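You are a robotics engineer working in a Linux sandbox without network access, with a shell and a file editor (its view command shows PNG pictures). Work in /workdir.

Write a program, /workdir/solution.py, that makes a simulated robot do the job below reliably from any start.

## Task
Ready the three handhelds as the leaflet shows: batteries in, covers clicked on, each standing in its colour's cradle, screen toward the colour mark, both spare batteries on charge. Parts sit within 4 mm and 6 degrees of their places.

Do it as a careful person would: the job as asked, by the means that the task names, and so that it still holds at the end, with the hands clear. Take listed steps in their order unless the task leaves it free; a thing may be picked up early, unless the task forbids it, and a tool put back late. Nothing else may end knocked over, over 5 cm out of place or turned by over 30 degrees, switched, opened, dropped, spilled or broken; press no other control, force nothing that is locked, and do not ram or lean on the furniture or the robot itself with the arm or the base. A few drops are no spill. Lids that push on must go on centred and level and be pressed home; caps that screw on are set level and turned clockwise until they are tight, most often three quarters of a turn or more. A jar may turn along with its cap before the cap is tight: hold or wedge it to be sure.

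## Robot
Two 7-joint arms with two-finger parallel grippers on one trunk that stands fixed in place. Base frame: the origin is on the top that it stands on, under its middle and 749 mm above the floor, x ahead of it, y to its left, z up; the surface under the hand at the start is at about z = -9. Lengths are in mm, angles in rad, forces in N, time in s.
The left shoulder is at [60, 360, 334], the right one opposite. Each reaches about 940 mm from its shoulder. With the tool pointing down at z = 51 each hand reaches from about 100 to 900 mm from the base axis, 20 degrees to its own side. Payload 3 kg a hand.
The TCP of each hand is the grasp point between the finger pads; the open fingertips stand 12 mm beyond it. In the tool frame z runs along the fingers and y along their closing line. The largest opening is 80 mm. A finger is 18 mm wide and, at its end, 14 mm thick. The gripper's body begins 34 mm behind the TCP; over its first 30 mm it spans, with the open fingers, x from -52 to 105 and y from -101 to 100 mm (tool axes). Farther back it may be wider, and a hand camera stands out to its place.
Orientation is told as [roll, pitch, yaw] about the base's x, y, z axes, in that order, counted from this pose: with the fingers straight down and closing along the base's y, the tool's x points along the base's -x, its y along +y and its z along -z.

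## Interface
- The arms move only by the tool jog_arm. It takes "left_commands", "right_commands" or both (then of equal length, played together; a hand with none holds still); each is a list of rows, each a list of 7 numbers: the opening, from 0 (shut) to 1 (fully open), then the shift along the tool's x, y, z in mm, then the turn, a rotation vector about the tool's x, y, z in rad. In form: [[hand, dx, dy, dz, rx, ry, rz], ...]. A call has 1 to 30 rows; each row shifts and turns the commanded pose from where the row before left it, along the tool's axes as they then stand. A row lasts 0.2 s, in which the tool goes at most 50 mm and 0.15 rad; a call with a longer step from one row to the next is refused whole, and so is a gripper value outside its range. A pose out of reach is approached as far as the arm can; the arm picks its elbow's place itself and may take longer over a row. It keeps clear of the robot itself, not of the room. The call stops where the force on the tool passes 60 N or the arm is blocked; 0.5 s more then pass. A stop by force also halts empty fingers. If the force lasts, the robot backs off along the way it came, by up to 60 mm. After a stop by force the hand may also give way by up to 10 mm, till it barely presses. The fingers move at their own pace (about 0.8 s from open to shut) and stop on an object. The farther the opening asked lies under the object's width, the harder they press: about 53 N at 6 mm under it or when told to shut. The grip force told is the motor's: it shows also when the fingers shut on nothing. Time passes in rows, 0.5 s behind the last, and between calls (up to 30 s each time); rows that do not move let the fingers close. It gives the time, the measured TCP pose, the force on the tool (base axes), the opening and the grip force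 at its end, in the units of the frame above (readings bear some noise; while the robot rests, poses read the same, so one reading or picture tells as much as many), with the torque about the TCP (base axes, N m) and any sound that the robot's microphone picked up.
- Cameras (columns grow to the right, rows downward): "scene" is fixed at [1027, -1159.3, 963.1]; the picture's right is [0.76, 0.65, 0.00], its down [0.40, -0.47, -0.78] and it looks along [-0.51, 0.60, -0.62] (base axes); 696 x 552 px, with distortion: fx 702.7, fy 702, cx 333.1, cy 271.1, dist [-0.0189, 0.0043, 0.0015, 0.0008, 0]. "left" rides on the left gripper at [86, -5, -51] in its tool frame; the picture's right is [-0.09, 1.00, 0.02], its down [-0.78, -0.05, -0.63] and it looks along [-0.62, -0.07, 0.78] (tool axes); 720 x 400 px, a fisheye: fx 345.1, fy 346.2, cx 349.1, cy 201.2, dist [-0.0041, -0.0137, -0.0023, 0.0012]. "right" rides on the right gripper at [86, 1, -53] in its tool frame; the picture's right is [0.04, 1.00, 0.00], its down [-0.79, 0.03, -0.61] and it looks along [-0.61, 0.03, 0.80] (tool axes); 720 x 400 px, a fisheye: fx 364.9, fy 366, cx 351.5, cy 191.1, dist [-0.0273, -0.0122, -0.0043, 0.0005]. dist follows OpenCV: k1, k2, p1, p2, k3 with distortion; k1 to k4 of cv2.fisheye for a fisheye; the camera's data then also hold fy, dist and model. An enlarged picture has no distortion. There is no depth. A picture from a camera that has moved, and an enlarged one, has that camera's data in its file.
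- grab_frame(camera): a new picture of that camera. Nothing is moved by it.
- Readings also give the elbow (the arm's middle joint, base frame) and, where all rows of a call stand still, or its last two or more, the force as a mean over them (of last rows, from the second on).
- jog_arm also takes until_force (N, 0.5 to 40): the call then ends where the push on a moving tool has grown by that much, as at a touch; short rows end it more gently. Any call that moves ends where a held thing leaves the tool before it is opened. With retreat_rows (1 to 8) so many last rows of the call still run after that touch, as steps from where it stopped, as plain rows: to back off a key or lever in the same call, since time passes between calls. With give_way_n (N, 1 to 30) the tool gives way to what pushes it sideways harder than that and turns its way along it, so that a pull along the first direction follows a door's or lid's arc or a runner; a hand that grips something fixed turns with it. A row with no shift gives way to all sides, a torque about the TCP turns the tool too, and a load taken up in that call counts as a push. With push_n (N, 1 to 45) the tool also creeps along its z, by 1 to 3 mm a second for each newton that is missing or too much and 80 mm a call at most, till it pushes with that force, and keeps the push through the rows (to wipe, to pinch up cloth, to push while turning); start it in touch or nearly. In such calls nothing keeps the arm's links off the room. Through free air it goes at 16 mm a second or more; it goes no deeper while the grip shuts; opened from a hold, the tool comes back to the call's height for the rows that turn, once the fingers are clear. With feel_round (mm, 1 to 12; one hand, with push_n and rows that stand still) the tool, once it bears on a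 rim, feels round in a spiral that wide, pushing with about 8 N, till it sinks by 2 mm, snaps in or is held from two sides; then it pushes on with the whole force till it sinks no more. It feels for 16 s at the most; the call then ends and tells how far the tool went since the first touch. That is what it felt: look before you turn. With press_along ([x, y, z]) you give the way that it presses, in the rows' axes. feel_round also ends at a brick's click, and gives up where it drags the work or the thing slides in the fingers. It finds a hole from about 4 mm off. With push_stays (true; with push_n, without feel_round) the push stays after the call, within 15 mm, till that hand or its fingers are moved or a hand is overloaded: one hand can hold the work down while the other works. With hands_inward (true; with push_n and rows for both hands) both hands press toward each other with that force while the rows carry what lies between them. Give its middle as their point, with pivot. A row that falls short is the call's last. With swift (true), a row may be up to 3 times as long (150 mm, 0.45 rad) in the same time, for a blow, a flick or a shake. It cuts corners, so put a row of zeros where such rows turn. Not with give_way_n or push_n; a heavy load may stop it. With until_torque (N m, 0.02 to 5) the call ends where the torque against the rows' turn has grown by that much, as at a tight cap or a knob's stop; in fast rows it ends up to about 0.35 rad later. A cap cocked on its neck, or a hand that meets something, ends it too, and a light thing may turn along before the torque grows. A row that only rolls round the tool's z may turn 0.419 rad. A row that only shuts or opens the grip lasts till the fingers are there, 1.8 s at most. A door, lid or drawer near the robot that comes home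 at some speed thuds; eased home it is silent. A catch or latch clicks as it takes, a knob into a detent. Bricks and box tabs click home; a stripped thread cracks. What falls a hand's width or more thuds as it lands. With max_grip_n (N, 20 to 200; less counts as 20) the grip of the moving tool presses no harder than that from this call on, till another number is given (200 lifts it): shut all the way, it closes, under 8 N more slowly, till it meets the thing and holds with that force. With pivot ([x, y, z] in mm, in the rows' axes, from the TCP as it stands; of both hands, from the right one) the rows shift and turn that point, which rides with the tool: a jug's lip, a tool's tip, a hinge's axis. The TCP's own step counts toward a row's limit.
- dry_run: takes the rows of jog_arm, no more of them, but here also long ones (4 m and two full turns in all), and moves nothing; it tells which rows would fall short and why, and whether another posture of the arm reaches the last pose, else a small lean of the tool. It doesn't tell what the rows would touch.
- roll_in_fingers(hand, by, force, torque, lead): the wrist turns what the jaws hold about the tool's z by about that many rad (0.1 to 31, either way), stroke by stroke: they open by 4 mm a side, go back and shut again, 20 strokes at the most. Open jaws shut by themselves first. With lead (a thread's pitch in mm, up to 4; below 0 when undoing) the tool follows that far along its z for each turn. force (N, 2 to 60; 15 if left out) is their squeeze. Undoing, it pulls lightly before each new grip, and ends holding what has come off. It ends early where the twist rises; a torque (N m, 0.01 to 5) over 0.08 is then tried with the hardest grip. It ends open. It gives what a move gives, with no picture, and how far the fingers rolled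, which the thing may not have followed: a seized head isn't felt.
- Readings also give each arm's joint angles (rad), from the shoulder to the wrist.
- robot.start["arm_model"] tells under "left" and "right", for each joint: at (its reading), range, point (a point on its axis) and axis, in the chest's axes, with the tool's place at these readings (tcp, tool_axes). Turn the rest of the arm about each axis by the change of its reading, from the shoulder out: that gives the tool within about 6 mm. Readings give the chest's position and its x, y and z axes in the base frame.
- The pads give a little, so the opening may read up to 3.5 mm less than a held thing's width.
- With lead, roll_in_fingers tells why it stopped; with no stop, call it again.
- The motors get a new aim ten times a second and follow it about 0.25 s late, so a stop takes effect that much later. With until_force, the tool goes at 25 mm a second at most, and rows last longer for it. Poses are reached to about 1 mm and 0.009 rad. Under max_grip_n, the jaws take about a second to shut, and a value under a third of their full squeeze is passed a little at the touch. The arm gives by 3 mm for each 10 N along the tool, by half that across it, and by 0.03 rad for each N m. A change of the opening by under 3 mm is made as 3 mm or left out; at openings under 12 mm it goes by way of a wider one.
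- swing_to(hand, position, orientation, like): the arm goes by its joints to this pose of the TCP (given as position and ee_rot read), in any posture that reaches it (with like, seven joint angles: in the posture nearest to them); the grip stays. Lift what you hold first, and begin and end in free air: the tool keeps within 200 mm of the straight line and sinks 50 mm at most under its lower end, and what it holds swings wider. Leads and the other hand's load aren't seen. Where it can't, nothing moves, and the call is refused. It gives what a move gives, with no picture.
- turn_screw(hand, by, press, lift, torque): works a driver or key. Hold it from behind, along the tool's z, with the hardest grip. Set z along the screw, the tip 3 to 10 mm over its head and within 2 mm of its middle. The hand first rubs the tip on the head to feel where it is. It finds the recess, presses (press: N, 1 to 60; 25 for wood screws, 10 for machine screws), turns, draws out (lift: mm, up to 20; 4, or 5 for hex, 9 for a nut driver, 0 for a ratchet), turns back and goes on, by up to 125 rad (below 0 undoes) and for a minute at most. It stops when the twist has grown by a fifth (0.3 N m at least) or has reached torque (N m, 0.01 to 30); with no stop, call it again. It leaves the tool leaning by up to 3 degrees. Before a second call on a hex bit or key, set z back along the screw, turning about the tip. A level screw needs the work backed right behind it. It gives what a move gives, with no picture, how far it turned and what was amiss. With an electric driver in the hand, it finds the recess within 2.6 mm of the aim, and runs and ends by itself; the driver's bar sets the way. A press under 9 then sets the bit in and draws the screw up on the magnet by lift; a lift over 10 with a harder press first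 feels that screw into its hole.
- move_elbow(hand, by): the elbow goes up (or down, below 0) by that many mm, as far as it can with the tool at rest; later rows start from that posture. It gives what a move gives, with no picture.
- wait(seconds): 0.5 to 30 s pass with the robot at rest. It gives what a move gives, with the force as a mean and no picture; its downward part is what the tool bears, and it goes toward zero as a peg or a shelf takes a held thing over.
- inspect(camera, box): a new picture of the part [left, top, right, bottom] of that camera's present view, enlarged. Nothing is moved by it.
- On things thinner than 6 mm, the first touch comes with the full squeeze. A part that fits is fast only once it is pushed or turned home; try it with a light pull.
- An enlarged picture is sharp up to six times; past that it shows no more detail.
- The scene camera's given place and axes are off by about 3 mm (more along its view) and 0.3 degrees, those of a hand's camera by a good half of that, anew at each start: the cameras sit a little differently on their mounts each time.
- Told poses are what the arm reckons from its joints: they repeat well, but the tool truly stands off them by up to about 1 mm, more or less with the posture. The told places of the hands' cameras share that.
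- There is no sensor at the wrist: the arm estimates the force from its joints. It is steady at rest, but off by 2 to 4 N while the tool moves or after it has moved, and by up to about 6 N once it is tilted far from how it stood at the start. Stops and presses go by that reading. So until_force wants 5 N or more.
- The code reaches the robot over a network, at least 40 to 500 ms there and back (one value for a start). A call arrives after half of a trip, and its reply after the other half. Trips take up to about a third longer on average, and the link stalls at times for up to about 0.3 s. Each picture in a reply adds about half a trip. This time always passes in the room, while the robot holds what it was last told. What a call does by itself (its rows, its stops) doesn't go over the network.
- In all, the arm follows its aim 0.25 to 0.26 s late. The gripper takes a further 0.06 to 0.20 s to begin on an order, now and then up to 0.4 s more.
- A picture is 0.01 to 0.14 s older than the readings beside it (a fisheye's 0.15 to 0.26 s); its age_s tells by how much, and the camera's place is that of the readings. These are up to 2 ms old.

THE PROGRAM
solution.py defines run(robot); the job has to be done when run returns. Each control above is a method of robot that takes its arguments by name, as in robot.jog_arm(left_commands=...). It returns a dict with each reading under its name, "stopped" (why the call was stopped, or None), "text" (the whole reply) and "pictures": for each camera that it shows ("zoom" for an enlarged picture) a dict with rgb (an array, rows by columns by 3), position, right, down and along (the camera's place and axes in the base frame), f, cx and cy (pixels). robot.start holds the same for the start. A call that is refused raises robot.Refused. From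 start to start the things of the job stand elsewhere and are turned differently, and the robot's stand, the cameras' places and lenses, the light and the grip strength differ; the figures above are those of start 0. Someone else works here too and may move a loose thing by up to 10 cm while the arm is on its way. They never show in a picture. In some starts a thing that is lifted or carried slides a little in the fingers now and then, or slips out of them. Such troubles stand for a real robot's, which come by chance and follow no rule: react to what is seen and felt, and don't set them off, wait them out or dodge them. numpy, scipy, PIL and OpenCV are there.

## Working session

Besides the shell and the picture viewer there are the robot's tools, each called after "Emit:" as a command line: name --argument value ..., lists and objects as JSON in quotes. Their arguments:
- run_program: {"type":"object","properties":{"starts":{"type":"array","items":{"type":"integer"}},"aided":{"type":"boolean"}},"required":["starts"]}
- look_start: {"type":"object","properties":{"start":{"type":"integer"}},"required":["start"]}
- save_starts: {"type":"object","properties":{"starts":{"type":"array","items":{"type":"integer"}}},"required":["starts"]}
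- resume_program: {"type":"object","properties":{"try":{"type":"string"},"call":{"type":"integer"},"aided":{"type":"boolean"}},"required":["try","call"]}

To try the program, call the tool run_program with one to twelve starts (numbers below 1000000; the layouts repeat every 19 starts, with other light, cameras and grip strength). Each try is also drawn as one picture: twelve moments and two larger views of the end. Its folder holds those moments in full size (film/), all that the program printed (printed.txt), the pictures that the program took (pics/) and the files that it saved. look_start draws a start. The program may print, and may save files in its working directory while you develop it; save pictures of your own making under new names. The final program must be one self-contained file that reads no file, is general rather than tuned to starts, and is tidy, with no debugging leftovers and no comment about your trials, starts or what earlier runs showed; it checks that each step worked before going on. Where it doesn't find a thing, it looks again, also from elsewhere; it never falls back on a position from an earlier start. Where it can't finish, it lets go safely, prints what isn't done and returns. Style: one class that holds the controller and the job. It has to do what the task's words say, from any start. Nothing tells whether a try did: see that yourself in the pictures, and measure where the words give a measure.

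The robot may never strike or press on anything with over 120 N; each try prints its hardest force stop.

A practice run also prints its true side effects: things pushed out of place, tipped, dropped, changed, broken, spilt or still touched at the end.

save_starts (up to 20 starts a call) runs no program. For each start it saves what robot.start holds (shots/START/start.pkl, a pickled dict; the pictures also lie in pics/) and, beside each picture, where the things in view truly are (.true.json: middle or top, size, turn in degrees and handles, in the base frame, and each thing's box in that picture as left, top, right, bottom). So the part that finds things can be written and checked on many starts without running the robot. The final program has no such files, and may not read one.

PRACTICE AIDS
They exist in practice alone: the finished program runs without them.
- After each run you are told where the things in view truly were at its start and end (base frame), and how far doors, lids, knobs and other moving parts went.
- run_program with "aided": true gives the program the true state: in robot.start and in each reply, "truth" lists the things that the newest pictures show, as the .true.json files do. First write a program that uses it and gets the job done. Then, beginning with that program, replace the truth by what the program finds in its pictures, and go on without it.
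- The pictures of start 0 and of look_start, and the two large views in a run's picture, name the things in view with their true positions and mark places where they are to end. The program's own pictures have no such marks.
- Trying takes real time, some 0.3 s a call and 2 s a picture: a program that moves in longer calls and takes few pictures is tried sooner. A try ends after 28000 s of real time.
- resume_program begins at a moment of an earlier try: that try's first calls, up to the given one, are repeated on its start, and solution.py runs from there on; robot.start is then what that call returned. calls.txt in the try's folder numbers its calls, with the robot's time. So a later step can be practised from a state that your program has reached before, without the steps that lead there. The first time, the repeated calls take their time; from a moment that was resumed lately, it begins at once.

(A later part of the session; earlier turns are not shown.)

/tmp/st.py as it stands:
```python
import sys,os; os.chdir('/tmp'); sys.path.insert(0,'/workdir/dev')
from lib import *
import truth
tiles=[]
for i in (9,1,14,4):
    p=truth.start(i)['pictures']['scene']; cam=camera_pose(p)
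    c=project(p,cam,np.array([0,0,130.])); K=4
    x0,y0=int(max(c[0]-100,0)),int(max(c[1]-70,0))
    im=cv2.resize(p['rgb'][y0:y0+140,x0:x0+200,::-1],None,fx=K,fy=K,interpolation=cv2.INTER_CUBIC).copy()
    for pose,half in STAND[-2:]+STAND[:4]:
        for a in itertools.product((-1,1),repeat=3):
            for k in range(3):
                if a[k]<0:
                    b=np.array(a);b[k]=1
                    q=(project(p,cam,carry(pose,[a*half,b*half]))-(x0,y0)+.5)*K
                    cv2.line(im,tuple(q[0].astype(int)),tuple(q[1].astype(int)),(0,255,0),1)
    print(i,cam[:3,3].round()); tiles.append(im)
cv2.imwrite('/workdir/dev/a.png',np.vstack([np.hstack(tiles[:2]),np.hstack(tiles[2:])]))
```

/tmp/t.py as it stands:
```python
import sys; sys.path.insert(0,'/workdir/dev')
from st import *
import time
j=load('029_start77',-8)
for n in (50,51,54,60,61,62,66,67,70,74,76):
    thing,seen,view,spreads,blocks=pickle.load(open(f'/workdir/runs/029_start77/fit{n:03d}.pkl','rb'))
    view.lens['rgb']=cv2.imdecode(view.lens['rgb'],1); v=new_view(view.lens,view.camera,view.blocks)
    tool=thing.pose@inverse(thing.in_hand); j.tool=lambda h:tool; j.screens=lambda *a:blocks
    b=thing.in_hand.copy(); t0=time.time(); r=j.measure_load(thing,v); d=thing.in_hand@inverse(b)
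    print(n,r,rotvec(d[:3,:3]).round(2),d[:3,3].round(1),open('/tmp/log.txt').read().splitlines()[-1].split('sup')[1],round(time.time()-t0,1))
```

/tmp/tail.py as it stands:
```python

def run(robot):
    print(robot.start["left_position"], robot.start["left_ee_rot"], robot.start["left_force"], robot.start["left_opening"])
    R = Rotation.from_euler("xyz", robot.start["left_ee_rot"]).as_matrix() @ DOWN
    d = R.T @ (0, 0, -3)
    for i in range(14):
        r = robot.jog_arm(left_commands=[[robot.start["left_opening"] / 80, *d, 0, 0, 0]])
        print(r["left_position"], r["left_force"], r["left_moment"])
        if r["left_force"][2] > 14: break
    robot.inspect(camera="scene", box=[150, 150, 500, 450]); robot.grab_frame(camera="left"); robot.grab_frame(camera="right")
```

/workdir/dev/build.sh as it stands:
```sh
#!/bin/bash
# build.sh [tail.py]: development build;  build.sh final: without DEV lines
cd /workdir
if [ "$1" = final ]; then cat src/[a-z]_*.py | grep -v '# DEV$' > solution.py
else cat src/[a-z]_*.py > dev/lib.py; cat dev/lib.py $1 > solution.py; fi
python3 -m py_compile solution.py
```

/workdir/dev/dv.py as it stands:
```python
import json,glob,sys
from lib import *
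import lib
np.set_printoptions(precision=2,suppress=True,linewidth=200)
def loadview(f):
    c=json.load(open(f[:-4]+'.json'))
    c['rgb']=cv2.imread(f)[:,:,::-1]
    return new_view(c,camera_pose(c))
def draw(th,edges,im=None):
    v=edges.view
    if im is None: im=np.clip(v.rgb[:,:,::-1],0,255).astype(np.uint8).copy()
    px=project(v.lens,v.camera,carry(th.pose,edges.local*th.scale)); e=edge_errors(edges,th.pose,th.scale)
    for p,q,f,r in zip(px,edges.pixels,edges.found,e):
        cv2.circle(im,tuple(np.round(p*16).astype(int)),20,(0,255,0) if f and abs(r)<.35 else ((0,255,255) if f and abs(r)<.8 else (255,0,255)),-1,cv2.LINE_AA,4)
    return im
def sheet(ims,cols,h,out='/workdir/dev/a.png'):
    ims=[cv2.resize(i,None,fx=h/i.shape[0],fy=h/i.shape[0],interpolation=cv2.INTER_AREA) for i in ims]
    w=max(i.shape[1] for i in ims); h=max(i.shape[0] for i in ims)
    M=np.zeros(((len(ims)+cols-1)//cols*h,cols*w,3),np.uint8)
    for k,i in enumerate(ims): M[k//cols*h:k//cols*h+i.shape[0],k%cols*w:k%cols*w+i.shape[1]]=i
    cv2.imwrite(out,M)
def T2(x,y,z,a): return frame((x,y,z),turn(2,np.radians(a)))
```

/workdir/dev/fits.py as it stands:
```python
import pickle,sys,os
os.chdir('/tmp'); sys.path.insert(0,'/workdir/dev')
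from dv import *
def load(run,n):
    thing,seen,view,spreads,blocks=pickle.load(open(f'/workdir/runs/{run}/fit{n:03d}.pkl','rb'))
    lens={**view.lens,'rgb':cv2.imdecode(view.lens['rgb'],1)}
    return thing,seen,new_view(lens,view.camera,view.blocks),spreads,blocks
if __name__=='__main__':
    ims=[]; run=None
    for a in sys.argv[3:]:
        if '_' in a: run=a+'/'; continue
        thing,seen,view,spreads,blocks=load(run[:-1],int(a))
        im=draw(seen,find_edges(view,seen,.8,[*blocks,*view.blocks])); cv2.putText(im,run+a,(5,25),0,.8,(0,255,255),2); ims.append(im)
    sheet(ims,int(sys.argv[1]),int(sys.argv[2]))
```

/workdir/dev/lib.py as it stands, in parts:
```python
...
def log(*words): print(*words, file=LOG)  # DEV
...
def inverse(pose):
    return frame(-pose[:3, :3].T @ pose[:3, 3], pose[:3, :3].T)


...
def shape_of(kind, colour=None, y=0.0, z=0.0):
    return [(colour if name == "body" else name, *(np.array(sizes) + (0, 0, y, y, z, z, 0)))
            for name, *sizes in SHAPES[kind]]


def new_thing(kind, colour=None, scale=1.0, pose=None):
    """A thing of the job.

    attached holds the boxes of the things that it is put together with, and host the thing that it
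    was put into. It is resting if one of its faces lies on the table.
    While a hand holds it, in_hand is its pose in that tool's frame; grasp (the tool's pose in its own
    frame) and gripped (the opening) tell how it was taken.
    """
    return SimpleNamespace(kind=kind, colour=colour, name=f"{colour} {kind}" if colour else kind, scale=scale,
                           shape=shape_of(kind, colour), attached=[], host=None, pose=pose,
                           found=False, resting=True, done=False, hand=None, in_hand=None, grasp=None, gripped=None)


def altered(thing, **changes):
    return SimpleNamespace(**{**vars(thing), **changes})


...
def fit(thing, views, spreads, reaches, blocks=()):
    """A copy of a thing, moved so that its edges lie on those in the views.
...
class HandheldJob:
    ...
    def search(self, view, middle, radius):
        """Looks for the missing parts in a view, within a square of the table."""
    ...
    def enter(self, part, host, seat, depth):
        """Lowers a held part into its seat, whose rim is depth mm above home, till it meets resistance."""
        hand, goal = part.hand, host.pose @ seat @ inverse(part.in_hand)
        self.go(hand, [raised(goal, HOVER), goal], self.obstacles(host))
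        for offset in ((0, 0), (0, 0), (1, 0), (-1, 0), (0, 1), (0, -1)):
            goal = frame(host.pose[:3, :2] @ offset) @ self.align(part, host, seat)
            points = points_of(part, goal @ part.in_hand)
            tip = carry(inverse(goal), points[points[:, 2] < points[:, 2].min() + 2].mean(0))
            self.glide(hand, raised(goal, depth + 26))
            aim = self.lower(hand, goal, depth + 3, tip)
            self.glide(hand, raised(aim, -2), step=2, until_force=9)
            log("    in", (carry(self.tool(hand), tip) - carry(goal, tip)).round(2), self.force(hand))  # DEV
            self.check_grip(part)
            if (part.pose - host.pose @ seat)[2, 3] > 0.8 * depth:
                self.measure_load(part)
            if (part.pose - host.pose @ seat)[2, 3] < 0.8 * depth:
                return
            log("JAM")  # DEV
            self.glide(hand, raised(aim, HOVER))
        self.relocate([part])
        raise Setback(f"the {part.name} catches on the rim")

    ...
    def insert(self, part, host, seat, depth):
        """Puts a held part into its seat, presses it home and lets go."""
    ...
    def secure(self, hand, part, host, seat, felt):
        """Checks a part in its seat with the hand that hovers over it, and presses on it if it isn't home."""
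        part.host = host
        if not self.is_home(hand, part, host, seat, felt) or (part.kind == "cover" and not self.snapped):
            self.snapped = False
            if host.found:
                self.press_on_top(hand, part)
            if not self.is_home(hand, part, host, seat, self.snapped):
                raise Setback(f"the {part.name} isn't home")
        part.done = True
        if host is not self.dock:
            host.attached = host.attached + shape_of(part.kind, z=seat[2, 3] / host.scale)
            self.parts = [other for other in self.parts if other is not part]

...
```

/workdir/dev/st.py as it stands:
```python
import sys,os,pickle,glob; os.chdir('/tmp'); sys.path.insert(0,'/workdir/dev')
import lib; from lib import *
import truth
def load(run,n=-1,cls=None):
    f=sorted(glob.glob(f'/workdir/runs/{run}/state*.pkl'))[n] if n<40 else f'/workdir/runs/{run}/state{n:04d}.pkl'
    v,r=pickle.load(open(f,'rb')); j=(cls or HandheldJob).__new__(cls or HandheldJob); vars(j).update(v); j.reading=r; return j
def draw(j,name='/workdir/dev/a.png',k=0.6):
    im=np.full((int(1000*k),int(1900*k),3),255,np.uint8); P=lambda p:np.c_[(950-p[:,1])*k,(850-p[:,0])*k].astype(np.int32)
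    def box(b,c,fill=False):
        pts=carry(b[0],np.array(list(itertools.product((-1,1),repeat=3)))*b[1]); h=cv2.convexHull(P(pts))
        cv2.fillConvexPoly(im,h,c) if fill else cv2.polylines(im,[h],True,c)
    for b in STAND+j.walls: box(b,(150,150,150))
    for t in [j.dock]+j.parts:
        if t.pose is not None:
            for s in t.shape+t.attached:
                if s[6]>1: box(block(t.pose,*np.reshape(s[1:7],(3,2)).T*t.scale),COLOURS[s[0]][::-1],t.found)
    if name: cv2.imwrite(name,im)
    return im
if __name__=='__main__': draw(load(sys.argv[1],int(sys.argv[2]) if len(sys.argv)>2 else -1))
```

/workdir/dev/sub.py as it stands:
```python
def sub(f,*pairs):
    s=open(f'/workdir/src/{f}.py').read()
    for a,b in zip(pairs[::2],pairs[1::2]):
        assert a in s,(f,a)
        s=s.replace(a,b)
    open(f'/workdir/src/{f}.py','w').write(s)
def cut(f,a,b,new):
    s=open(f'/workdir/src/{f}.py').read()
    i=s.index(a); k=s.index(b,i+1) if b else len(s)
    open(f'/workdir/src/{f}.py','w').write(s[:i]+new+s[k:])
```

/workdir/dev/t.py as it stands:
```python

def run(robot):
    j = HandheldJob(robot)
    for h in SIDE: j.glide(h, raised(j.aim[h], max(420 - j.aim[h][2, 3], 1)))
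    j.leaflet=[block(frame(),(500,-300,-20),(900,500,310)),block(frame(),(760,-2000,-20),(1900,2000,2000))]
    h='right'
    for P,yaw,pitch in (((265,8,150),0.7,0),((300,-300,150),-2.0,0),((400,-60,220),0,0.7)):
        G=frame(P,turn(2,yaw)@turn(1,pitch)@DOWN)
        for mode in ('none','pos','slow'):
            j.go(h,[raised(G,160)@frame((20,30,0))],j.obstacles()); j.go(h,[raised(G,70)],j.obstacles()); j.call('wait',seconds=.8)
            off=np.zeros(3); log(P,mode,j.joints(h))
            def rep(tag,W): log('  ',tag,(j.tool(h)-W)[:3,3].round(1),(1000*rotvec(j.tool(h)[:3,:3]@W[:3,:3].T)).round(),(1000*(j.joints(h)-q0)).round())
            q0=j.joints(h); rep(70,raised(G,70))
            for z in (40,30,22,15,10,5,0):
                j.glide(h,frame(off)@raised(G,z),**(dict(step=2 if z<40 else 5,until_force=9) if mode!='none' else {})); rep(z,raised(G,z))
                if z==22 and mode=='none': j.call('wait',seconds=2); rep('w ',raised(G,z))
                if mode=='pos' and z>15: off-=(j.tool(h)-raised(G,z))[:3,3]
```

View /workdir/dev/a.png

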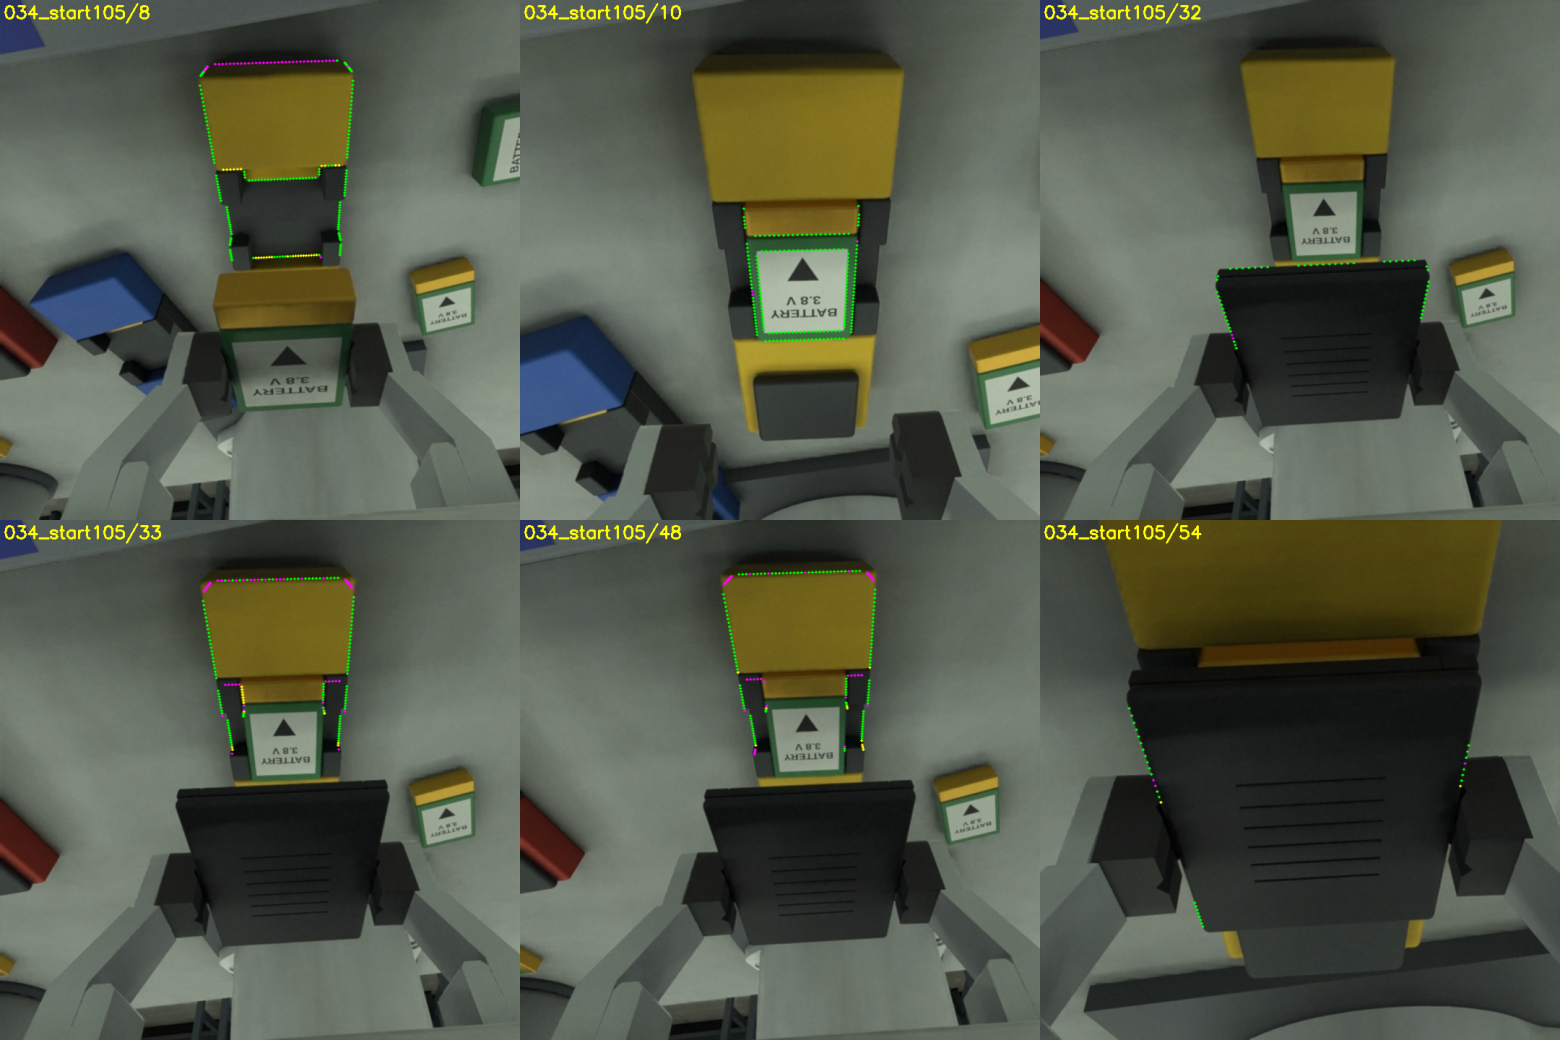

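```bash
cd /workdir && cat > dev/t105.py <<'E'
import sys,re,glob; sys.path.insert(0,'/workdir/dev')
from fits import *
rows=[];offs=[]
for d in sorted(glob.glob('/workdir/runs/03[234]_*')):
    run=d.split('/')[-1]; L=open(d+'/log.txt').read().splitlines(); mode=None; rel={}
    for l in L:
        if l.startswith('insert'): mode=l.split()[1]; first=True
        if l.startswith('choose'): mode=None
        m=re.search(r'\[(\d+)\]$',l)
        if not m: continue
        n=int(m[1])
        if mode=='battery' and 'handheld' in l: last=n
        if mode=='battery' and l.startswith('  home'):
            h=load(run,last)[1]; b=load(run,n)[1]; r=(inverse(h.pose)@b.pose)[:3,3]; rel[h.colour]=r; offs.append(r)
        if mode=='cover' and 'handheld' in l and first:
            first=False
            th,seen,view,sp,bl=load(run,n)
            if th.colour not in rel: continue
            att=[(c,x0+rel[th.colour][0],x1+rel[th.colour][0],*r) for c,x0,x1,*r in th.attached]
            s2=fit(altered(th,shape=th.shape+att,attached=[]),[view],sp,(5,3,1.5,.8),bl)
            rows.append((run,th.colour,n,seen.support,s2.support,*(inverse(seen.pose)@s2.pose)[:3,3],rel[th.colour][0]))
offs=np.array(offs); print(offs.mean(0),offs.std(0),offs.min(0),offs.max(0))
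A=np.array([r[3:] for r in rows]); print(len(A),A.mean(0),A.std(0))
for r in rows:
    if abs(r[5])>.6 or min(r[3:5])<.85: print(r[:3],np.round(r[3:],2))
E
python3 dev/t105.py
```

```text
[26.41  7.09 23.76] [112.76 179.62  13.7 ] [-373.12 -425.96   11.75] [250.69 613.99  44.16]
111 [ 0.94  0.94 -0.08  0.03  0.11  0.21] [0.07 0.05 0.5  0.27 0.36 0.52]
('032_start79', 'red', 31) [ 0.85  0.87 -0.01  0.41  0.95  0.39]
('032_start85', 'red', 24) [ 0.84  0.87  0.12 -0.34  0.53  0.37]
('032_start86', 'yellow', 33) [ 0.84  0.85  0.12 -0.21  0.34 -0.41]
('032_start87', 'blue', 23) [ 0.87  0.79 -0.03  0.17 -0.11  0.38]
('032_start89', 'red', 30) [ 0.84  0.89  0.07 -0.46  0.69  0.18]
('033_start102', 'blue', 32) [ 0.85  0.83  0.    0.15 -0.2  -1.11]
('033_start115', 'red', 27) [ 0.69  0.78  0.34  0.15  0.22 -0.14]
('033_start115', 'red', 30) [ 0.71  0.78  0.25  0.17  0.26 -0.14]
('033_start90', 'yellow', 26) [ 0.83  0.83  0.22 -0.28  0.36 -0.7 ]
('033_start92', 'blue', 34) [ 0.83  0.94  0.05  0.43  0.82 -0.14]
('033_start93', 'red', 35) [ 0.85  0.9  -0.01 -0.18 -0.23  0.9 ]
('034_start105', 'yellow', 33) [ 0.74  0.83 -3.17 -0.11  0.45 -0.14]
('034_start105', 'yellow', 53) [ 0.73  0.82 -2.94 -0.13  0.33 -0.14]
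('034_start105', 'yellow', 73) [ 0.73  0.83 -2.94 -0.14  0.34 -0.14]
('034_start105', 'yellow', 91) [ 0.82  0.82  0.36 -0.12  0.2  -0.14]
('034_start108', 'red', 30) [ 0.85  0.88 -0.03 -0.33  1.31  0.17]
('034_start98', 'red', 23) [ 0.84  0.88  0.07 -0.37  0.96  0.39]
```

```bash
cd /workdir && cat > dev/t105b.py <<'E'
import sys,re,glob; sys.path.insert(0,'/workdir/dev')
from fits import *
ims=[]
for run,n,x in (('033_start115',27,-.14),('032_start87',23,.38),('034_start105',33,-.14)):
    th,seen,view,sp,bl=load(run,n)
    att=[(c,x0+x,x1+x,*r) for c,x0,x1,*r in th.attached]
    s2=fit(altered(th,shape=th.shape+att,attached=[]),[view],sp,(5,3,1.5,.8),bl)
    im=draw(s2,s2.edges[0]); p=s2.edges[0].pixels; c=((p.min(0)+p.max(0))/2).astype(int); r=int(np.ptp(p,axis=0).max()/2+30)
    ims.append(im[max(c[1]-r,0):c[1]+r,max(c[0]-r,0):c[0]+r])
sheet(ims,3,560)
E
python3 dev/t105b.py
```

```text
(no output)
```

View /workdir/dev/a.png

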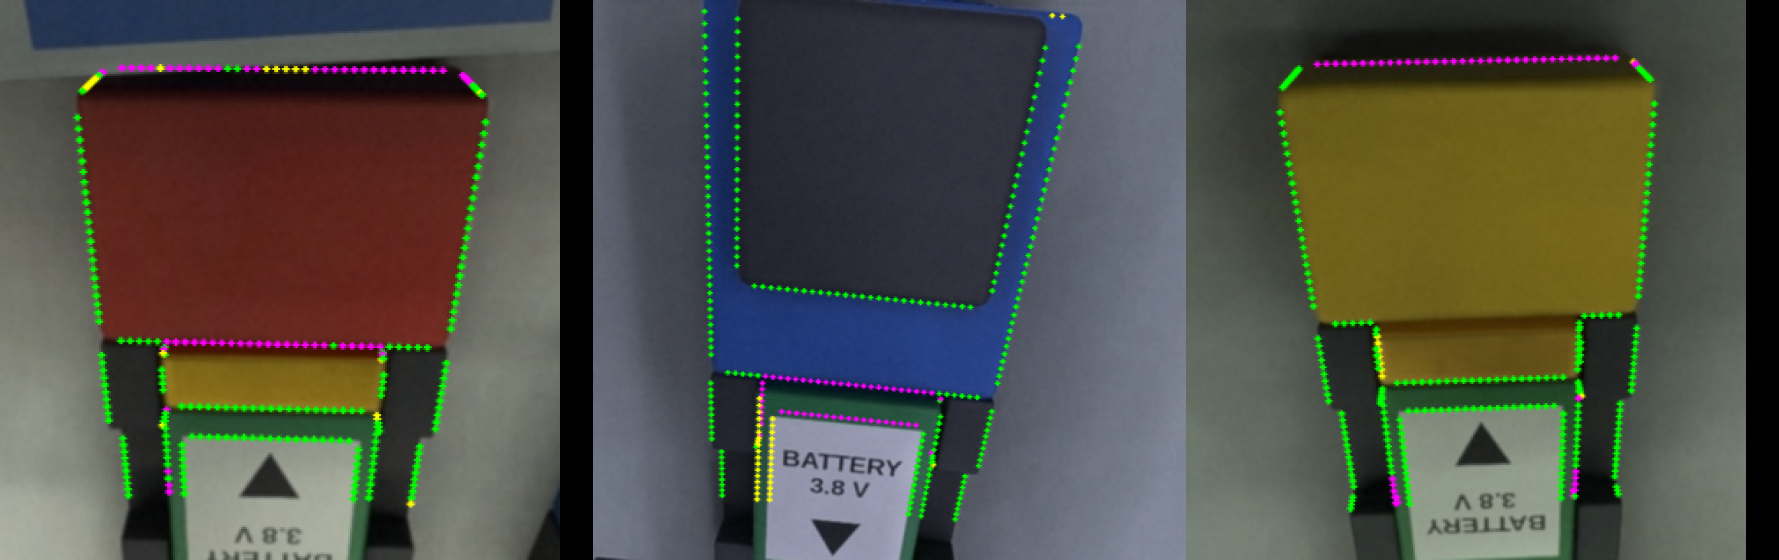

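```bash
cd /workdir && sed -e 's/rel\[th.colour\]\[0\],x1+rel\[th.colour\]\[0\]/0,x1/' -e 's/^for r in rows:/B=A[A[:,2]>-2];print(B.mean(0),B.std(0),B.min(0),B.max(0))\nfor r in rows:/' -e 's/<.85/<.8/' dev/t105.py > /tmp/t.py; python3 /tmp/t.py | tail -n +2
```

```text
111 [ 0.94  0.94 -0.08  0.02  0.13  0.21] [0.07 0.05 0.51 0.27 0.38 0.52]
[0.94 0.94 0.01 0.02 0.12 0.22] [0.06 0.05 0.07 0.27 0.38 0.53] [ 0.69  0.76 -0.14 -0.53 -0.43 -1.11] [1.   1.   0.25 0.48 1.39 1.47]
('032_start87', 'blue', 23) [ 0.87  0.79 -0.03  0.18 -0.1   0.38]
('033_start102', 'blue', 32) [ 0.85  0.77 -0.06  0.17 -0.12 -1.11]
('033_start115', 'red', 27) [ 0.69  0.77  0.25  0.15  0.21 -0.14]
('033_start115', 'red', 30) [ 0.71  0.78  0.17  0.16  0.23 -0.14]
('034_start105', 'yellow', 33) [ 0.74  0.83 -3.28 -0.11  0.47 -0.14]
('034_start105', 'yellow', 53) [ 0.73  0.83 -3.06 -0.13  0.35 -0.14]
('034_start105', 'yellow', 73) [ 0.73  0.83 -3.07 -0.13  0.37 -0.14]
('034_start98', 'red', 23) [ 0.84  0.76  0.02 -0.3   0.44  0.39]
```

```bash
cd /workdir && cat > /tmp/e.py <<'E'
exec(open('dev/sub.py').read())
sub('i_handle','''            host.attached = host.attached + shape_of(part.kind, z=seat[2, 3] / host.scale)
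''','''            boxes = shape_of(part.kind, z=seat[2, 3] / host.scale)
            host.shape, host.attached = (host.shape + boxes, []) if part.kind == "battery" else (host.shape, boxes)
''','''((0, 0), (0, 0), (1, 0), (-1, 0), (0, 1), (0, -1))''','''((0, 0), (0, 0), (1.3, 0), (-1.3, 0), (0, 1.3), (0, -1.3), (2.8, 0), (-2.8, 0))''')
sub('e_things','''    attached holds the boxes of the things that it is put together with, and host the thing that it
    was put into. It is resting if one of its faces lies on the table.''','''    attached holds boxes that go with it but whose edges aren't looked for, and host the thing that it
    was put into. It is resting if one of its faces lies on the table.''')
E
python3 /tmp/e.py; dev/build.sh; grep -n "attached" src/*.py | cut -c1-120 | wc -l; python3 - <<'E'
print([(n,n%19) for n in [81,83,110,112]+list(range(117,140))])
E
```

```text
9
[(81, 5), (83, 7), (110, 15), (112, 17), (117, 3), (118, 4), (119, 5), (120, 6), (121, 7), (122, 8), (123, 9), (124, 10), (125, 11), (126, 12), (127, 13), (128, 14), (129, 15), (130, 16), (131, 17), (132, 18), (133, 0), (134, 1), (135, 2), (136, 3), (137, 4), (138, 5), (139, 6)]
```

Emit:
run_program --starts '[97,106,81,83,110,112,117,118,120,122,123,124]'

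```text
start 97: the program ran to its end; ended at 694 s after 401 calls; force stops 0; side effects: none; picture: runs/035_start97/film.png
truly, at the start (base frame, mm): red handheld middle [218.0, -123.0, 11.0], turned 83.0 degrees; battery middle [237.0, -614.0, 3.0], turned -142.0 degrees; yellow handheld middle [296.0, -333.0, 11.0], turned -6.0 degrees; battery middle [147.0, -510.0, 3.0], turned -123.0 degrees; blue handheld middle [197.0, -46.0, 11.0], turned -97.0 degrees; battery middle [236.0, -494.0, 3.0], turned -117.0 degrees; battery middle [296.0, 302.0, 3.0], turned -140.0 degrees; battery middle [142.0, -226.0, 3.0], turned 30.0 degrees; battery cover middle [326.0, 111.0, 4.0], turned 50.0 degrees; battery cover middle [458.0, -496.0, 4.0], turned 167.0 degrees; battery cover middle [142.0, 99.0, 4.0], turned 58.0 degrees; leaflet middle [605.0, -30.0, 131.0], turned -96.0 degrees
truly, at the end (base frame, mm): red handheld middle [217.0, -124.0, 11.0], turned 83.0 degrees; yellow handheld middle [300.0, -246.0, 11.0], turned -30.0 degrees; battery middle [147.0, -510.0, 3.0], turned -123.0 degrees; blue handheld middle [196.0, -47.0, 11.0], turned -97.0 degrees; battery middle [142.0, -226.0, 3.0], turned 30.0 degrees; battery cover middle [228.0, -125.0, 18.0], turned 83.0 degrees; battery cover middle [294.0, -256.0, 18.0], turned 150.0 degrees; battery cover middle [185.0, -46.0, 18.0], turned 83.0 degrees
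Stopped, as something lies under the cover. Not done: the yellow handheld's cover, the red handheld in its cradle, the yellow handheld in its cradle, the blue handheld in its cradle, a spare battery, a spare battery.

start 106: the program ran to its end; ended at 725 s after 436 calls; force stops 0; side effects: none; picture: runs/035_start106/film.png
truly, at the start (base frame, mm): red handheld middle [394.0, 584.0, 14.0], turned 171.0 degrees; battery middle [79.0, 480.0, 6.0], turned -121.0 degrees; yellow handheld middle [246.0, 307.0, 14.0], turned 172.0 degrees; battery middle [318.0, -124.0, 6.0], turned -86.0 degrees; blue handheld middle [179.0, 66.0, 14.0], turned 173.0 degrees; battery middle [338.0, 402.0, 6.0], turned -161.0 degrees; battery middle [300.0, 94.0, 6.0], turned -81.0 degrees; battery middle [532.0, -27.0, 6.0], turned 79.0 degrees; battery cover middle [358.0, -215.0, 7.0], turned -138.0 degrees; battery cover middle [246.0, 440.0, 7.0], turned -86.0 degrees; battery cover middle [348.0, -12.0, 7.0], turned 58.0 degrees; leaflet middle [650.0, 310.0, 135.0], turned -106.0 degrees
truly, at the end (base frame, mm): red handheld middle [450.0, 398.0, 95.0], turned 88.0 degrees; battery middle [435.0, 125.0, 42.0], turned -93.0 degrees; yellow handheld middle [446.0, 301.0, 95.0], turned 88.0 degrees; blue handheld middle [442.0, 206.0, 95.0], turned 88.0 degrees; battery middle [432.0, 62.0, 42.0], turned -93.0 degrees; battery cover middle [458.0, 398.0, 83.0], turned 88.0 degrees; battery cover middle [449.0, 205.0, 83.0], turned -92.0 degrees

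start 81: the program ran to its end; ended at 717 s after 417 calls; force stops 0; side effects: none; picture: runs/035_start81/film.png
truly, at the start (base frame, mm): red handheld middle [128.0, 23.0, 8.0], turned -12.0 degrees; battery middle [262.0, -308.0, 0.0], turned 77.0 degrees; yellow handheld middle [265.0, 8.0, 8.0], turned 130.0 degrees; battery middle [456.0, -416.0, 0.0], turned 154.0 degrees; blue handheld middle [296.0, -176.0, 8.0], turned -100.0 degrees; battery middle [294.0, 207.0, 0.0], turned -27.0 degrees; battery middle [511.0, -286.0, 0.0], turned -47.0 degrees; battery middle [313.0, -472.0, 0.0], turned 78.0 degrees; battery cover middle [357.0, -402.0, 1.0], turned -14.0 degrees; battery cover middle [298.0, 315.0, 1.0], turned 37.0 degrees; battery cover middle [420.0, 293.0, 1.0], turned -57.0 degrees; leaflet middle [644.0, 99.0, 137.0], turned -93.0 degrees
truly, at the end (base frame, mm): red handheld middle [445.0, 113.0, 81.0], turned 88.0 degrees; yellow handheld middle [441.0, 25.0, 81.0], turned 88.0 degrees; battery middle [430.0, -195.0, 33.0], turned 88.0 degrees; blue handheld middle [438.0, -63.0, 81.0], turned 88.0 degrees; battery middle [432.0, -136.0, 33.0], turned -92.0 degrees; battery cover middle [445.0, -64.0, 70.0], turned 88.0 degrees; battery cover middle [448.0, 25.0, 70.0], turned -92.0 degrees; battery cover middle [452.0, 113.0, 70.0], turned 88.0 degrees

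start 83: the program ran to its end; ended at 749 s after 418 calls; force stops 0; side effects: none; picture: runs/035_start83/film.png
truly, at the start (base frame, mm): red handheld middle [194.0, 233.0, 12.0], turned -88.0 degrees; battery middle [256.0, 37.0, 4.0], turned -176.0 degrees; yellow handheld middle [257.0, 486.0, 12.0], turned -73.0 degrees; battery middle [393.0, 593.0, 4.0], turned 39.0 degrees; blue handheld middle [255.0, 359.0, 12.0], turned -91.0 degrees; battery middle [123.0, 121.0, 4.0], turned 66.0 degrees; battery middle [208.0, 693.0, 4.0], turned -85.0 degrees; battery middle [121.0, 533.0, 4.0], turned -33.0 degrees; battery cover middle [304.0, -142.0, 4.0], turned 49.0 degrees; battery cover middle [517.0, 49.0, 4.0], turned -9.0 degrees; battery cover middle [153.0, -54.0, 4.0], turned 158.0 degrees
truly, at the end (base frame, mm): red handheld middle [407.0, 467.0, 89.0], turned 89.0 degrees; yellow handheld middle [405.0, 374.0, 89.0], turned 89.0 degrees; blue handheld middle [404.0, 281.0, 89.0], turned 89.0 degrees; battery middle [398.0, 204.0, 39.0], turned 89.0 degrees; battery middle [397.0, 142.0, 39.0], turned 89.0 degrees; battery cover middle [414.0, 467.0, 78.0], turned -91.0 degrees; battery cover middle [411.0, 281.0, 78.0], turned -91.0 degrees

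start 110: the program ran to its end; ended at 690 s after 427 calls; force stops 0; side effects: none; picture: runs/035_start110/film.png
truly, at the start (base frame, mm): red handheld middle [248.0, 15.0, 5.0], turned -104.0 degrees; battery middle [350.0, 391.0, -3.0], turned -150.0 degrees; yellow handheld middle [247.0, 258.0, 5.0], turned -85.0 degrees; battery middle [348.0, -223.0, -3.0], turned -32.0 degrees; blue handheld middle [182.0, 125.0, 5.0], turned -84.0 degrees; battery middle [200.0, -115.0, -3.0], turned 128.0 degrees; battery middle [476.0, -207.0, -3.0], turned 149.0 degrees; battery middle [173.0, 595.0, -3.0], turned -107.0 degrees; battery cover middle [310.0, 120.0, -2.0], turned -162.0 degrees; battery cover middle [236.0, 418.0, -2.0], turned -7.0 degrees; battery cover middle [353.0, -101.0, -2.0], turned -179.0 degrees; leaflet middle [682.0, 250.0, 119.0], turned -84.0 degrees
truly, at the end (base frame, mm): red handheld middle [420.0, 292.0, 82.0], turned 90.0 degrees; battery middle [416.0, 34.0, 32.0], turned 90.0 degrees; yellow handheld middle [420.0, 201.0, 82.0], turned 90.0 degrees; blue handheld middle [420.0, 110.0, 82.0], turned 90.0 degrees; battery middle [416.0, -27.0, 32.0], turned 90.0 degrees; battery cover middle [427.0, 111.0, 70.0], turned 90.0 degrees

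start 112: the program ran to its end; ended at 891 s after 493 calls; force stops 0; side effects: none; picture: runs/035_start112/film.png
truly, at the start (base frame, mm): red handheld middle [290.0, 53.0, 6.0], turned -98.0 degrees; battery middle [392.0, 326.0, -2.0], turned -146.0 degrees; yellow handheld middle [209.0, -139.0, 6.0], turned -157.0 degrees; battery middle [275.0, -307.0, -2.0], turned -75.0 degrees; blue handheld middle [267.0, 175.0, 6.0], turned -119.0 degrees; battery middle [495.0, -204.0, -2.0], turned 13.0 degrees; battery middle [128.0, 33.0, -2.0], turned 36.0 degrees; battery middle [183.0, -333.0, -2.0], turned 54.0 degrees; battery cover middle [0.0, 180.0, -1.0], turned 111.0 degrees; battery cover middle [458.0, -287.0, -1.0], turned 84.0 degrees; leaflet middle [614.0, 90.0, 128.0], turned -96.0 degrees
truly, at the end (base frame, mm): red handheld middle [407.0, 210.0, 83.0], turned 93.0 degrees; yellow handheld middle [412.0, 120.0, 83.0], turned 94.0 degrees; blue handheld middle [418.0, 28.0, 83.0], turned 94.0 degrees; battery middle [424.0, -109.0, 33.0], turned -87.0 degrees; battery middle [420.0, -47.0, 33.0], turned -87.0 degrees; battery cover middle [425.0, 28.0, 71.0], turned 94.0 degrees

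start 117: the program ran to its end; ended at 792 s after 418 calls; force stops 0; side effects: none; picture: runs/035_start117/film.png
truly, at the start (base frame, mm): red handheld middle [140.0, 1.0, 10.0], turned 2.0 degrees; battery middle [302.0, -241.0, 2.0], turned 115.0 degrees; yellow handheld middle [200.0, -140.0, 10.0], turned 91.0 degrees; battery middle [237.0, -358.0, 2.0], turned 173.0 degrees; blue handheld middle [293.0, 31.0, 10.0], turned -87.0 degrees; battery middle [341.0, -98.0, 2.0], turned -24.0 degrees; battery middle [296.0, 224.0, 2.0], turned 1.0 degrees; battery middle [411.0, -466.0, 2.0], turned 66.0 degrees; battery cover middle [415.0, 354.0, 3.0], turned 77.0 degrees; battery cover middle [200.0, 133.0, 3.0], turned 38.0 degrees; battery cover middle [399.0, -323.0, 3.0], turned 85.0 degrees; leaflet middle [655.0, 71.0, 139.0], turned -93.0 degrees
truly, at the end (base frame, mm): red handheld middle [423.0, 116.0, 87.0], turned 93.0 degrees; yellow handheld middle [427.0, 26.0, 87.0], turned 93.0 degrees; battery middle [431.0, -141.0, 37.0], turned -87.0 degrees; blue handheld middle [430.0, -66.0, 87.0], turned 92.0 degrees; battery middle [433.0, -202.0, 37.0], turned -87.0 degrees; battery cover middle [437.0, -65.0, 75.0], turned 92.0 degrees; battery cover middle [434.0, 26.0, 75.0], turned 93.0 degrees

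start 118: the program ran to its end; ended at 772 s after 445 calls; force stops 0; side effects: none; picture: runs/035_start118/film.png
truly, at the start (base frame, mm): red handheld middle [255.0, 194.0, 3.0], turned 74.0 degrees; battery middle [293.0, -124.0, -4.0], turned 178.0 degrees; yellow handheld middle [160.0, 57.0, 3.0], turned 85.0 degrees; battery middle [297.0, 74.0, -4.0], turned 173.0 degrees; blue handheld middle [265.0, 283.0, 3.0], turned -107.0 degrees; battery middle [250.0, -212.0, -4.0], turned -61.0 degrees; battery middle [506.0, -120.0, -4.0], turned 66.0 degrees; battery middle [87.0, -103.0, -4.0], turned 8.0 degrees; battery cover middle [354.0, 426.0, -3.0], turned 17.0 degrees; battery cover middle [208.0, 487.0, -3.0], turned -96.0 degrees; battery cover middle [249.0, 662.0, -3.0], turned -101.0 degrees; leaflet middle [597.0, 116.0, 113.0], turned -79.0 degrees
truly, at the end (base frame, mm): red handheld middle [401.0, 313.0, 74.0], turned 92.0 degrees; yellow handheld middle [403.0, 229.0, 74.0], turned 92.0 degrees; blue handheld middle [405.0, 145.0, 74.0], turned 91.0 degrees; battery middle [405.0, 75.0, 27.0], turned -88.0 degrees; battery middle [406.0, 19.0, 27.0], turned -88.0 degrees; battery cover middle [412.0, 145.0, 63.0], turned 91.0 degrees

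start 120: the program ran to its end; ended at 801 s after 458 calls; force stops 0; side effects: none; picture: runs/035_start120/film.png
truly, at the start (base frame, mm): red handheld middle [373.0, -338.0, 11.0], turned 24.0 degrees; battery middle [234.0, -125.0, 4.0], turned -31.0 degrees; yellow handheld middle [241.0, 200.0, 11.0], turned -94.0 degrees; battery middle [82.0, -125.0, 4.0], turned -66.0 degrees; blue handheld middle [263.0, 60.0, 11.0], turned -95.0 degrees; battery middle [320.0, -96.0, 4.0], turned -140.0 degrees; battery middle [312.0, -18.0, 4.0], turned -101.0 degrees; battery middle [129.0, 472.0, 4.0], turned 125.0 degrees; battery cover middle [85.0, 172.0, 5.0], turned 134.0 degrees; battery cover middle [237.0, 299.0, 5.0], turned 153.0 degrees; battery cover middle [308.0, -452.0, 5.0], turned 32.0 degrees; leaflet middle [659.0, 35.0, 139.0], turned -77.0 degrees
truly, at the end (base frame, mm): red handheld middle [401.0, 221.0, 82.0], turned 94.0 degrees; battery middle [405.0, 221.0, 71.0], turned 94.0 degrees; yellow handheld middle [407.0, 135.0, 82.0], turned 94.0 degrees; battery middle [420.0, -76.0, 36.0], turned 94.0 degrees; blue handheld middle [414.0, 51.0, 82.0], turned 94.0 degrees; battery middle [415.0, -20.0, 36.0], turned 94.0 degrees; battery cover middle [407.0, 221.0, 72.0], turned 94.0 degrees; battery cover middle [421.0, 52.0, 72.0], turned -86.0 degrees

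start 122: the program ran to its end; ended at 747 s after 454 calls; force stops 0; side effects: none; picture: runs/035_start122/film.png
truly, at the start (base frame, mm): red handheld middle [367.0, -291.0, 5.0], turned 122.0 degrees; yellow handheld middle [311.0, -184.0, 5.0], turned -28.0 degrees; battery middle [397.0, -515.0, -3.0], turned -176.0 degrees; blue handheld middle [57.0, -181.0, 5.0], turned -39.0 degrees; battery middle [559.0, -598.0, -3.0], turned 17.0 degrees; battery middle [359.0, -414.0, -3.0], turned -79.0 degrees; battery middle [193.0, 76.0, -3.0], turned 0.0 degrees; battery cover middle [505.0, -494.0, -2.0], turned 131.0 degrees; battery cover middle [174.0, -11.0, -2.0], turned 136.0 degrees; battery cover middle [760.0, -361.0, -2.0], turned -82.0 degrees; leaflet middle [588.0, 30.0, 116.0], turned -37.0 degrees
truly, at the end (base frame, mm): red handheld middle [354.0, -24.0, 79.0], turned 129.0 degrees; battery middle [507.0, -221.0, 31.0], turned 129.0 degrees; yellow handheld middle [409.0, -93.0, 79.0], turned 129.0 degrees; battery middle [469.0, -160.0, 68.0], turned 129.0 degrees; blue handheld middle [465.0, -162.0, 79.0], turned 129.0 degrees; battery middle [545.0, -267.0, 31.0], turned -51.0 degrees; battery cover middle [471.0, -158.0, 68.0], turned -51.0 degrees; battery cover middle [415.0, -89.0, 68.0], turned -51.0 degrees; battery cover middle [360.0, -20.0, 68.0], turned -51.0 degrees

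start 123: the program ran to its end; ended at 707 s after 433 calls; force stops 0; side effects: none; picture: runs/035_start123/film.png
truly, at the start (base frame, mm): red handheld middle [232.0, 133.0, 13.0], turned 45.0 degrees; battery middle [302.0, -199.0, 6.0], turned -161.0 degrees; yellow handheld middle [231.0, 4.0, 13.0], turned -98.0 degrees; battery middle [443.0, -413.0, 6.0], turned -28.0 degrees; blue handheld middle [206.0, -103.0, 13.0], turned 94.0 degrees; battery middle [211.0, -186.0, 6.0], turned -16.0 degrees; battery middle [473.0, 286.0, 6.0], turned -51.0 degrees; battery middle [298.0, -298.0, 6.0], turned 47.0 degrees; battery cover middle [229.0, 324.0, 7.0], turned -33.0 degrees; battery cover middle [254.0, 411.0, 7.0], turned -19.0 degrees; battery cover middle [305.0, -411.0, 7.0], turned 160.0 degrees; leaflet middle [663.0, -32.0, 137.0], turned -93.0 degrees
truly, at the end (base frame, mm): red handheld middle [420.0, 146.0, 86.0], turned 83.0 degrees; battery middle [389.0, -98.0, 38.0], turned 83.0 degrees; yellow handheld middle [411.0, 60.0, 86.0], turned 84.0 degrees; blue handheld middle [401.0, -26.0, 86.0], turned 83.0 degrees; battery middle [382.0, -154.0, 38.0], turned 83.0 degrees; battery cover middle [408.0, -26.0, 75.0], turned -97.0 degrees

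start 124: the program ran to its end; ended at 733 s after 450 calls; force stops 0; side effects: none; picture: runs/035_start124/film.png
truly, at the start (base frame, mm): red handheld middle [290.0, -175.0, 5.0], turned 91.0 degrees; battery middle [309.0, -491.0, -2.0], turned 1.0 degrees; yellow handheld middle [284.0, -370.0, 5.0], turned 82.0 degrees; battery middle [380.0, -687.0, -2.0], turned -18.0 degrees; blue handheld middle [203.0, -269.0, 5.0], turned 100.0 degrees; battery middle [270.0, 47.0, -2.0], turned -139.0 degrees; battery middle [97.0, -44.0, -2.0], turned 0.0 degrees; battery middle [208.0, -458.0, -2.0], turned 99.0 degrees; battery cover middle [419.0, -630.0, -1.0], turned 64.0 degrees; battery cover middle [439.0, 11.0, -1.0], turned 140.0 degrees; battery cover middle [184.0, -565.0, -1.0], turned 132.0 degrees; leaflet middle [658.0, -320.0, 130.0], turned -100.0 degrees
truly, at the end (base frame, mm): red handheld middle [415.0, -123.0, 77.0], turned 89.0 degrees; yellow handheld middle [415.0, -209.0, 77.0], turned 89.0 degrees; blue handheld middle [413.0, -295.0, 77.0], turned 89.0 degrees; battery middle [408.0, -367.0, 30.0], turned 89.0 degrees; battery middle [408.0, -424.0, 30.0], turned 89.0 degrees; battery cover middle [422.0, -123.0, 67.0], turned 89.0 degrees
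```

```bash
cd /workdir; n=$(grep -n "yellow handheld's cover" runs/035_start97/log.txt | head -1 | cut -d: -f1); sed -n "$n,\$p" runs/035_start97/log.txt | grep -v -E "lower|refused" | cut -c1-125 | head -120
```

```text
choose cost 5.23 ("the yellow handheld's cover", 'right', array([ 458., -496.,    3.]))
pick cover right t=274.3
   posture off [ 0.77  0.   -0.55  2.9   0.16  0.27 -0.27] [ 0.28  0.   -0.06  2.9   0.18  0.27 -0.28]
  see cover d [-0.57  0.12  0.41] r [ 0.  0. -1.] sup 1.00 cov 1.00 [30]
    grip 49.9 of 50.6 [ 0.28  0.   -0.12] [ 0.5 -0.1  0.9]
insert cover t=291.1
  see cover d [-0.43  0.04  0.09] r [-0.  5.  0.] sup 0.96 cov 0.61 [31]
  see yellow handheld d [0.13 0.23 0.3 ] r [ 0.  0. -0.] sup 0.97 cov 0.61 [32]
    t=305.1 jog_arm ['heard: snap']
    in [0.25 0.08 0.59] [-1.6  0.9  0.2]
    press [ 0.2  0.1 -0. ] [-1.6  0.9  0.2] True
  see yellow handheld d [ 0.1  -0.49  0.04] r [0. 0. 1.] sup 1.00 cov 1.00 [33]
  home [1.13 2.67 4.7 ] tilt 53 sup 0.98 cov 1.00 [34]
    press [ 0.   0.  -0.5] [-1.4  6.1 49.9] False
  see yellow handheld d [-0.19  0.1  -0.53] r [0. 0. 0.] sup 1.00 cov 1.00 [35]
  home [0.51 2.4  4.02] tilt 51 sup 0.98 cov 1.00 [36]
SETBACK the cover isn't home
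choose cost 5.29 ("the yellow handheld's cover", 'left', array([ 296., -343.,   22.]))
pick cover left t=327.3
  see cover d [-1.6   1.23 -2.04] r [  8. -30.  -5.] sup 1.00 cov 0.23 [37]
    grip 49.9 of 50.6 [ 0.1  -0.33  0.38] [-2.7 -0.3  1. ]
insert cover t=351.1
  see cover d [ 0.26 -0.04 -1.11] r [-0. 60. -0.] sup 0.95 cov 0.58 [38]
  see yellow handheld d [-2.    0.43  0.1 ] r [ 0.  0. -4.] sup 0.15 cov 0.61 [39]
SETBACK the yellow handheld doesn't lie as expected
search scene [ 297. -334.   -4.]
search hand [ 297. -334.   -4.]
search scene [ 265. -148.   -4.]
search hand [ 265. -148.   -4.]
search scene [ 247. -508.   -4.]
search scene [283. 212.  -4.]
search hand [283. 212.  -4.]
search scene [  36. -727.   -4.]
search scene [ 246. -738.   -4.]
search scene [ 455. -748.   -4.]
search scene [  48. -488.   -4.]
search scene [ 258. -498.   -4.]
search hand [ 258. -498.   -4.]
search scene [ 467. -508.   -4.]
search scene [  60. -248.   -4.]
search scene [ 269. -258.   -4.]
search hand [ 269. -258.   -4.]
search scene [ 479. -269.   -4.]
search hand [ 479. -269.   -4.]
search scene [71. -8. -4.]
search hand [71. -8. -4.]
search scene [281. -19.  -4.]
search hand [281. -19.  -4.]
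search scene [491. -29.  -4.]
search hand [491. -29.  -4.]
search scene [ 83. 231.  -4.]
search hand [ 83. 231.  -4.]
search scene [293. 221.  -4.]
search hand [293. 221.  -4.]
search scene [503. 211.  -4.]
search hand [503. 211.  -4.]
search scene [ 95. 471.  -4.]
search hand [ 95. 471.  -4.]
search scene [305. 461.  -4.]
search hand [305. 461.  -4.]
search scene [515. 450.  -4.]
search hand [515. 450.  -4.]
search scene [ 265. -148.   -4.]
search hand [ 265. -148.   -4.]
search scene [ 247. -508.   -4.]
search scene [283. 212.  -4.]
search hand [283. 212.  -4.]
choose cost inf None
relocate cover left [ 296. -345.] -> [ 295. -255.] cost 0.95
  see cover d [-0.06 -0.13 -0.28] r [-1.  4. -1.] sup 0.93 cov 0.72 [40]
  see cover d [0.19 0.14 0.09] r [  0. -14.   1.] sup 0.93 cov 0.72 [41]
SETBACK something lies under the cover
choose cost inf None
relocate cover left [ 294. -255.] -> [ 250. -252.] cost 1.02
  see cover d [ 0.25 -0.18  0.14] r [-0. -0. -2.] sup 0.92 cov 0.45 [42]
  see cover d [ 0.01  0.26 -0.  ] r [  1. -10.  -1.] sup 0.90 cov 0.64 [43]
SETBACK something lies under the cover
choose cost inf None
relocate cover left [ 249. -252.] -> [ 250. -252.] cost 0.93
  see cover d [-0.06 -0.24  0.19] r [0. 0. 1.] sup 0.99 cov 0.54 [44]
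  see cover d [-0.08 -0.08 -0.13] r [-0. -8.  2.] sup 0.93 cov 0.59 [45]
SETBACK something lies under the cover
  gone battery sup 0.00 cov 0.84
search scene [ 142. -226.   -4.]
  spot battery [ 142. -226.    2.] sup 0.99 cov 0.88
choose cost inf None
relocate cover left [ 250. -253.] -> [ 295. -255.] cost 0.77
  see cover d [-0.1   0.25 -0.4 ] r [-0.  1.  1.] sup 0.96 cov 0.63 [46]
  see cover d [0.11 0.1  0.46] r [ 0. -7. -1.] sup 0.93 cov 0.71 [47]
SETBACK something lies under the cover
choose cost inf None
relocate cover left [ 294. -255.] -> [ 250. -252.] cost 1.04
  see cover d [ 0.18 -0.17 -0.22] r [-0.  1. -0.] sup 0.92 cov 0.54 [48]
  see cover d [-0.16  0.01  0.01] r [-0. -5.  1.] sup 0.95 cov 0.59 [49]
SETBACK something lies under the cover
  gone red handheld sup 0.11 cov 0.51
search scene [ 218. -124.   -4.]
  spot red handheld [ 217. -123.   10.] sup 0.90 cov 0.74
  spot red handheld [ 217. -123.   10.] sup 0.90 cov 0.74
choose cost inf None
relocate cover left [ 249. -253.] -> [ 250. -252.] cost 0.86
  see cover d [ 0.43  0.08 -0.2 ] r [  0. -12.   0.] sup 0.93 cov 0.44 [50]
  see cover d [0.12 0.12 0.  ] r [  0. -18.   0.] sup 0.89 cov 0.47 [51]
SETBACK something lies under the cover
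relocate cover left [ 249. -253.] -> [ 295. -255.] cost 0.69
  see cover d [-0.37  0.03  0.59] r [ 0. 17. -1.] sup 0.95 cov 0.59 [52]
  see cover d [-0.06 -0.22 -0.19] r [  1. -10.   1.] sup 0.93 cov 0.72 [53]
```

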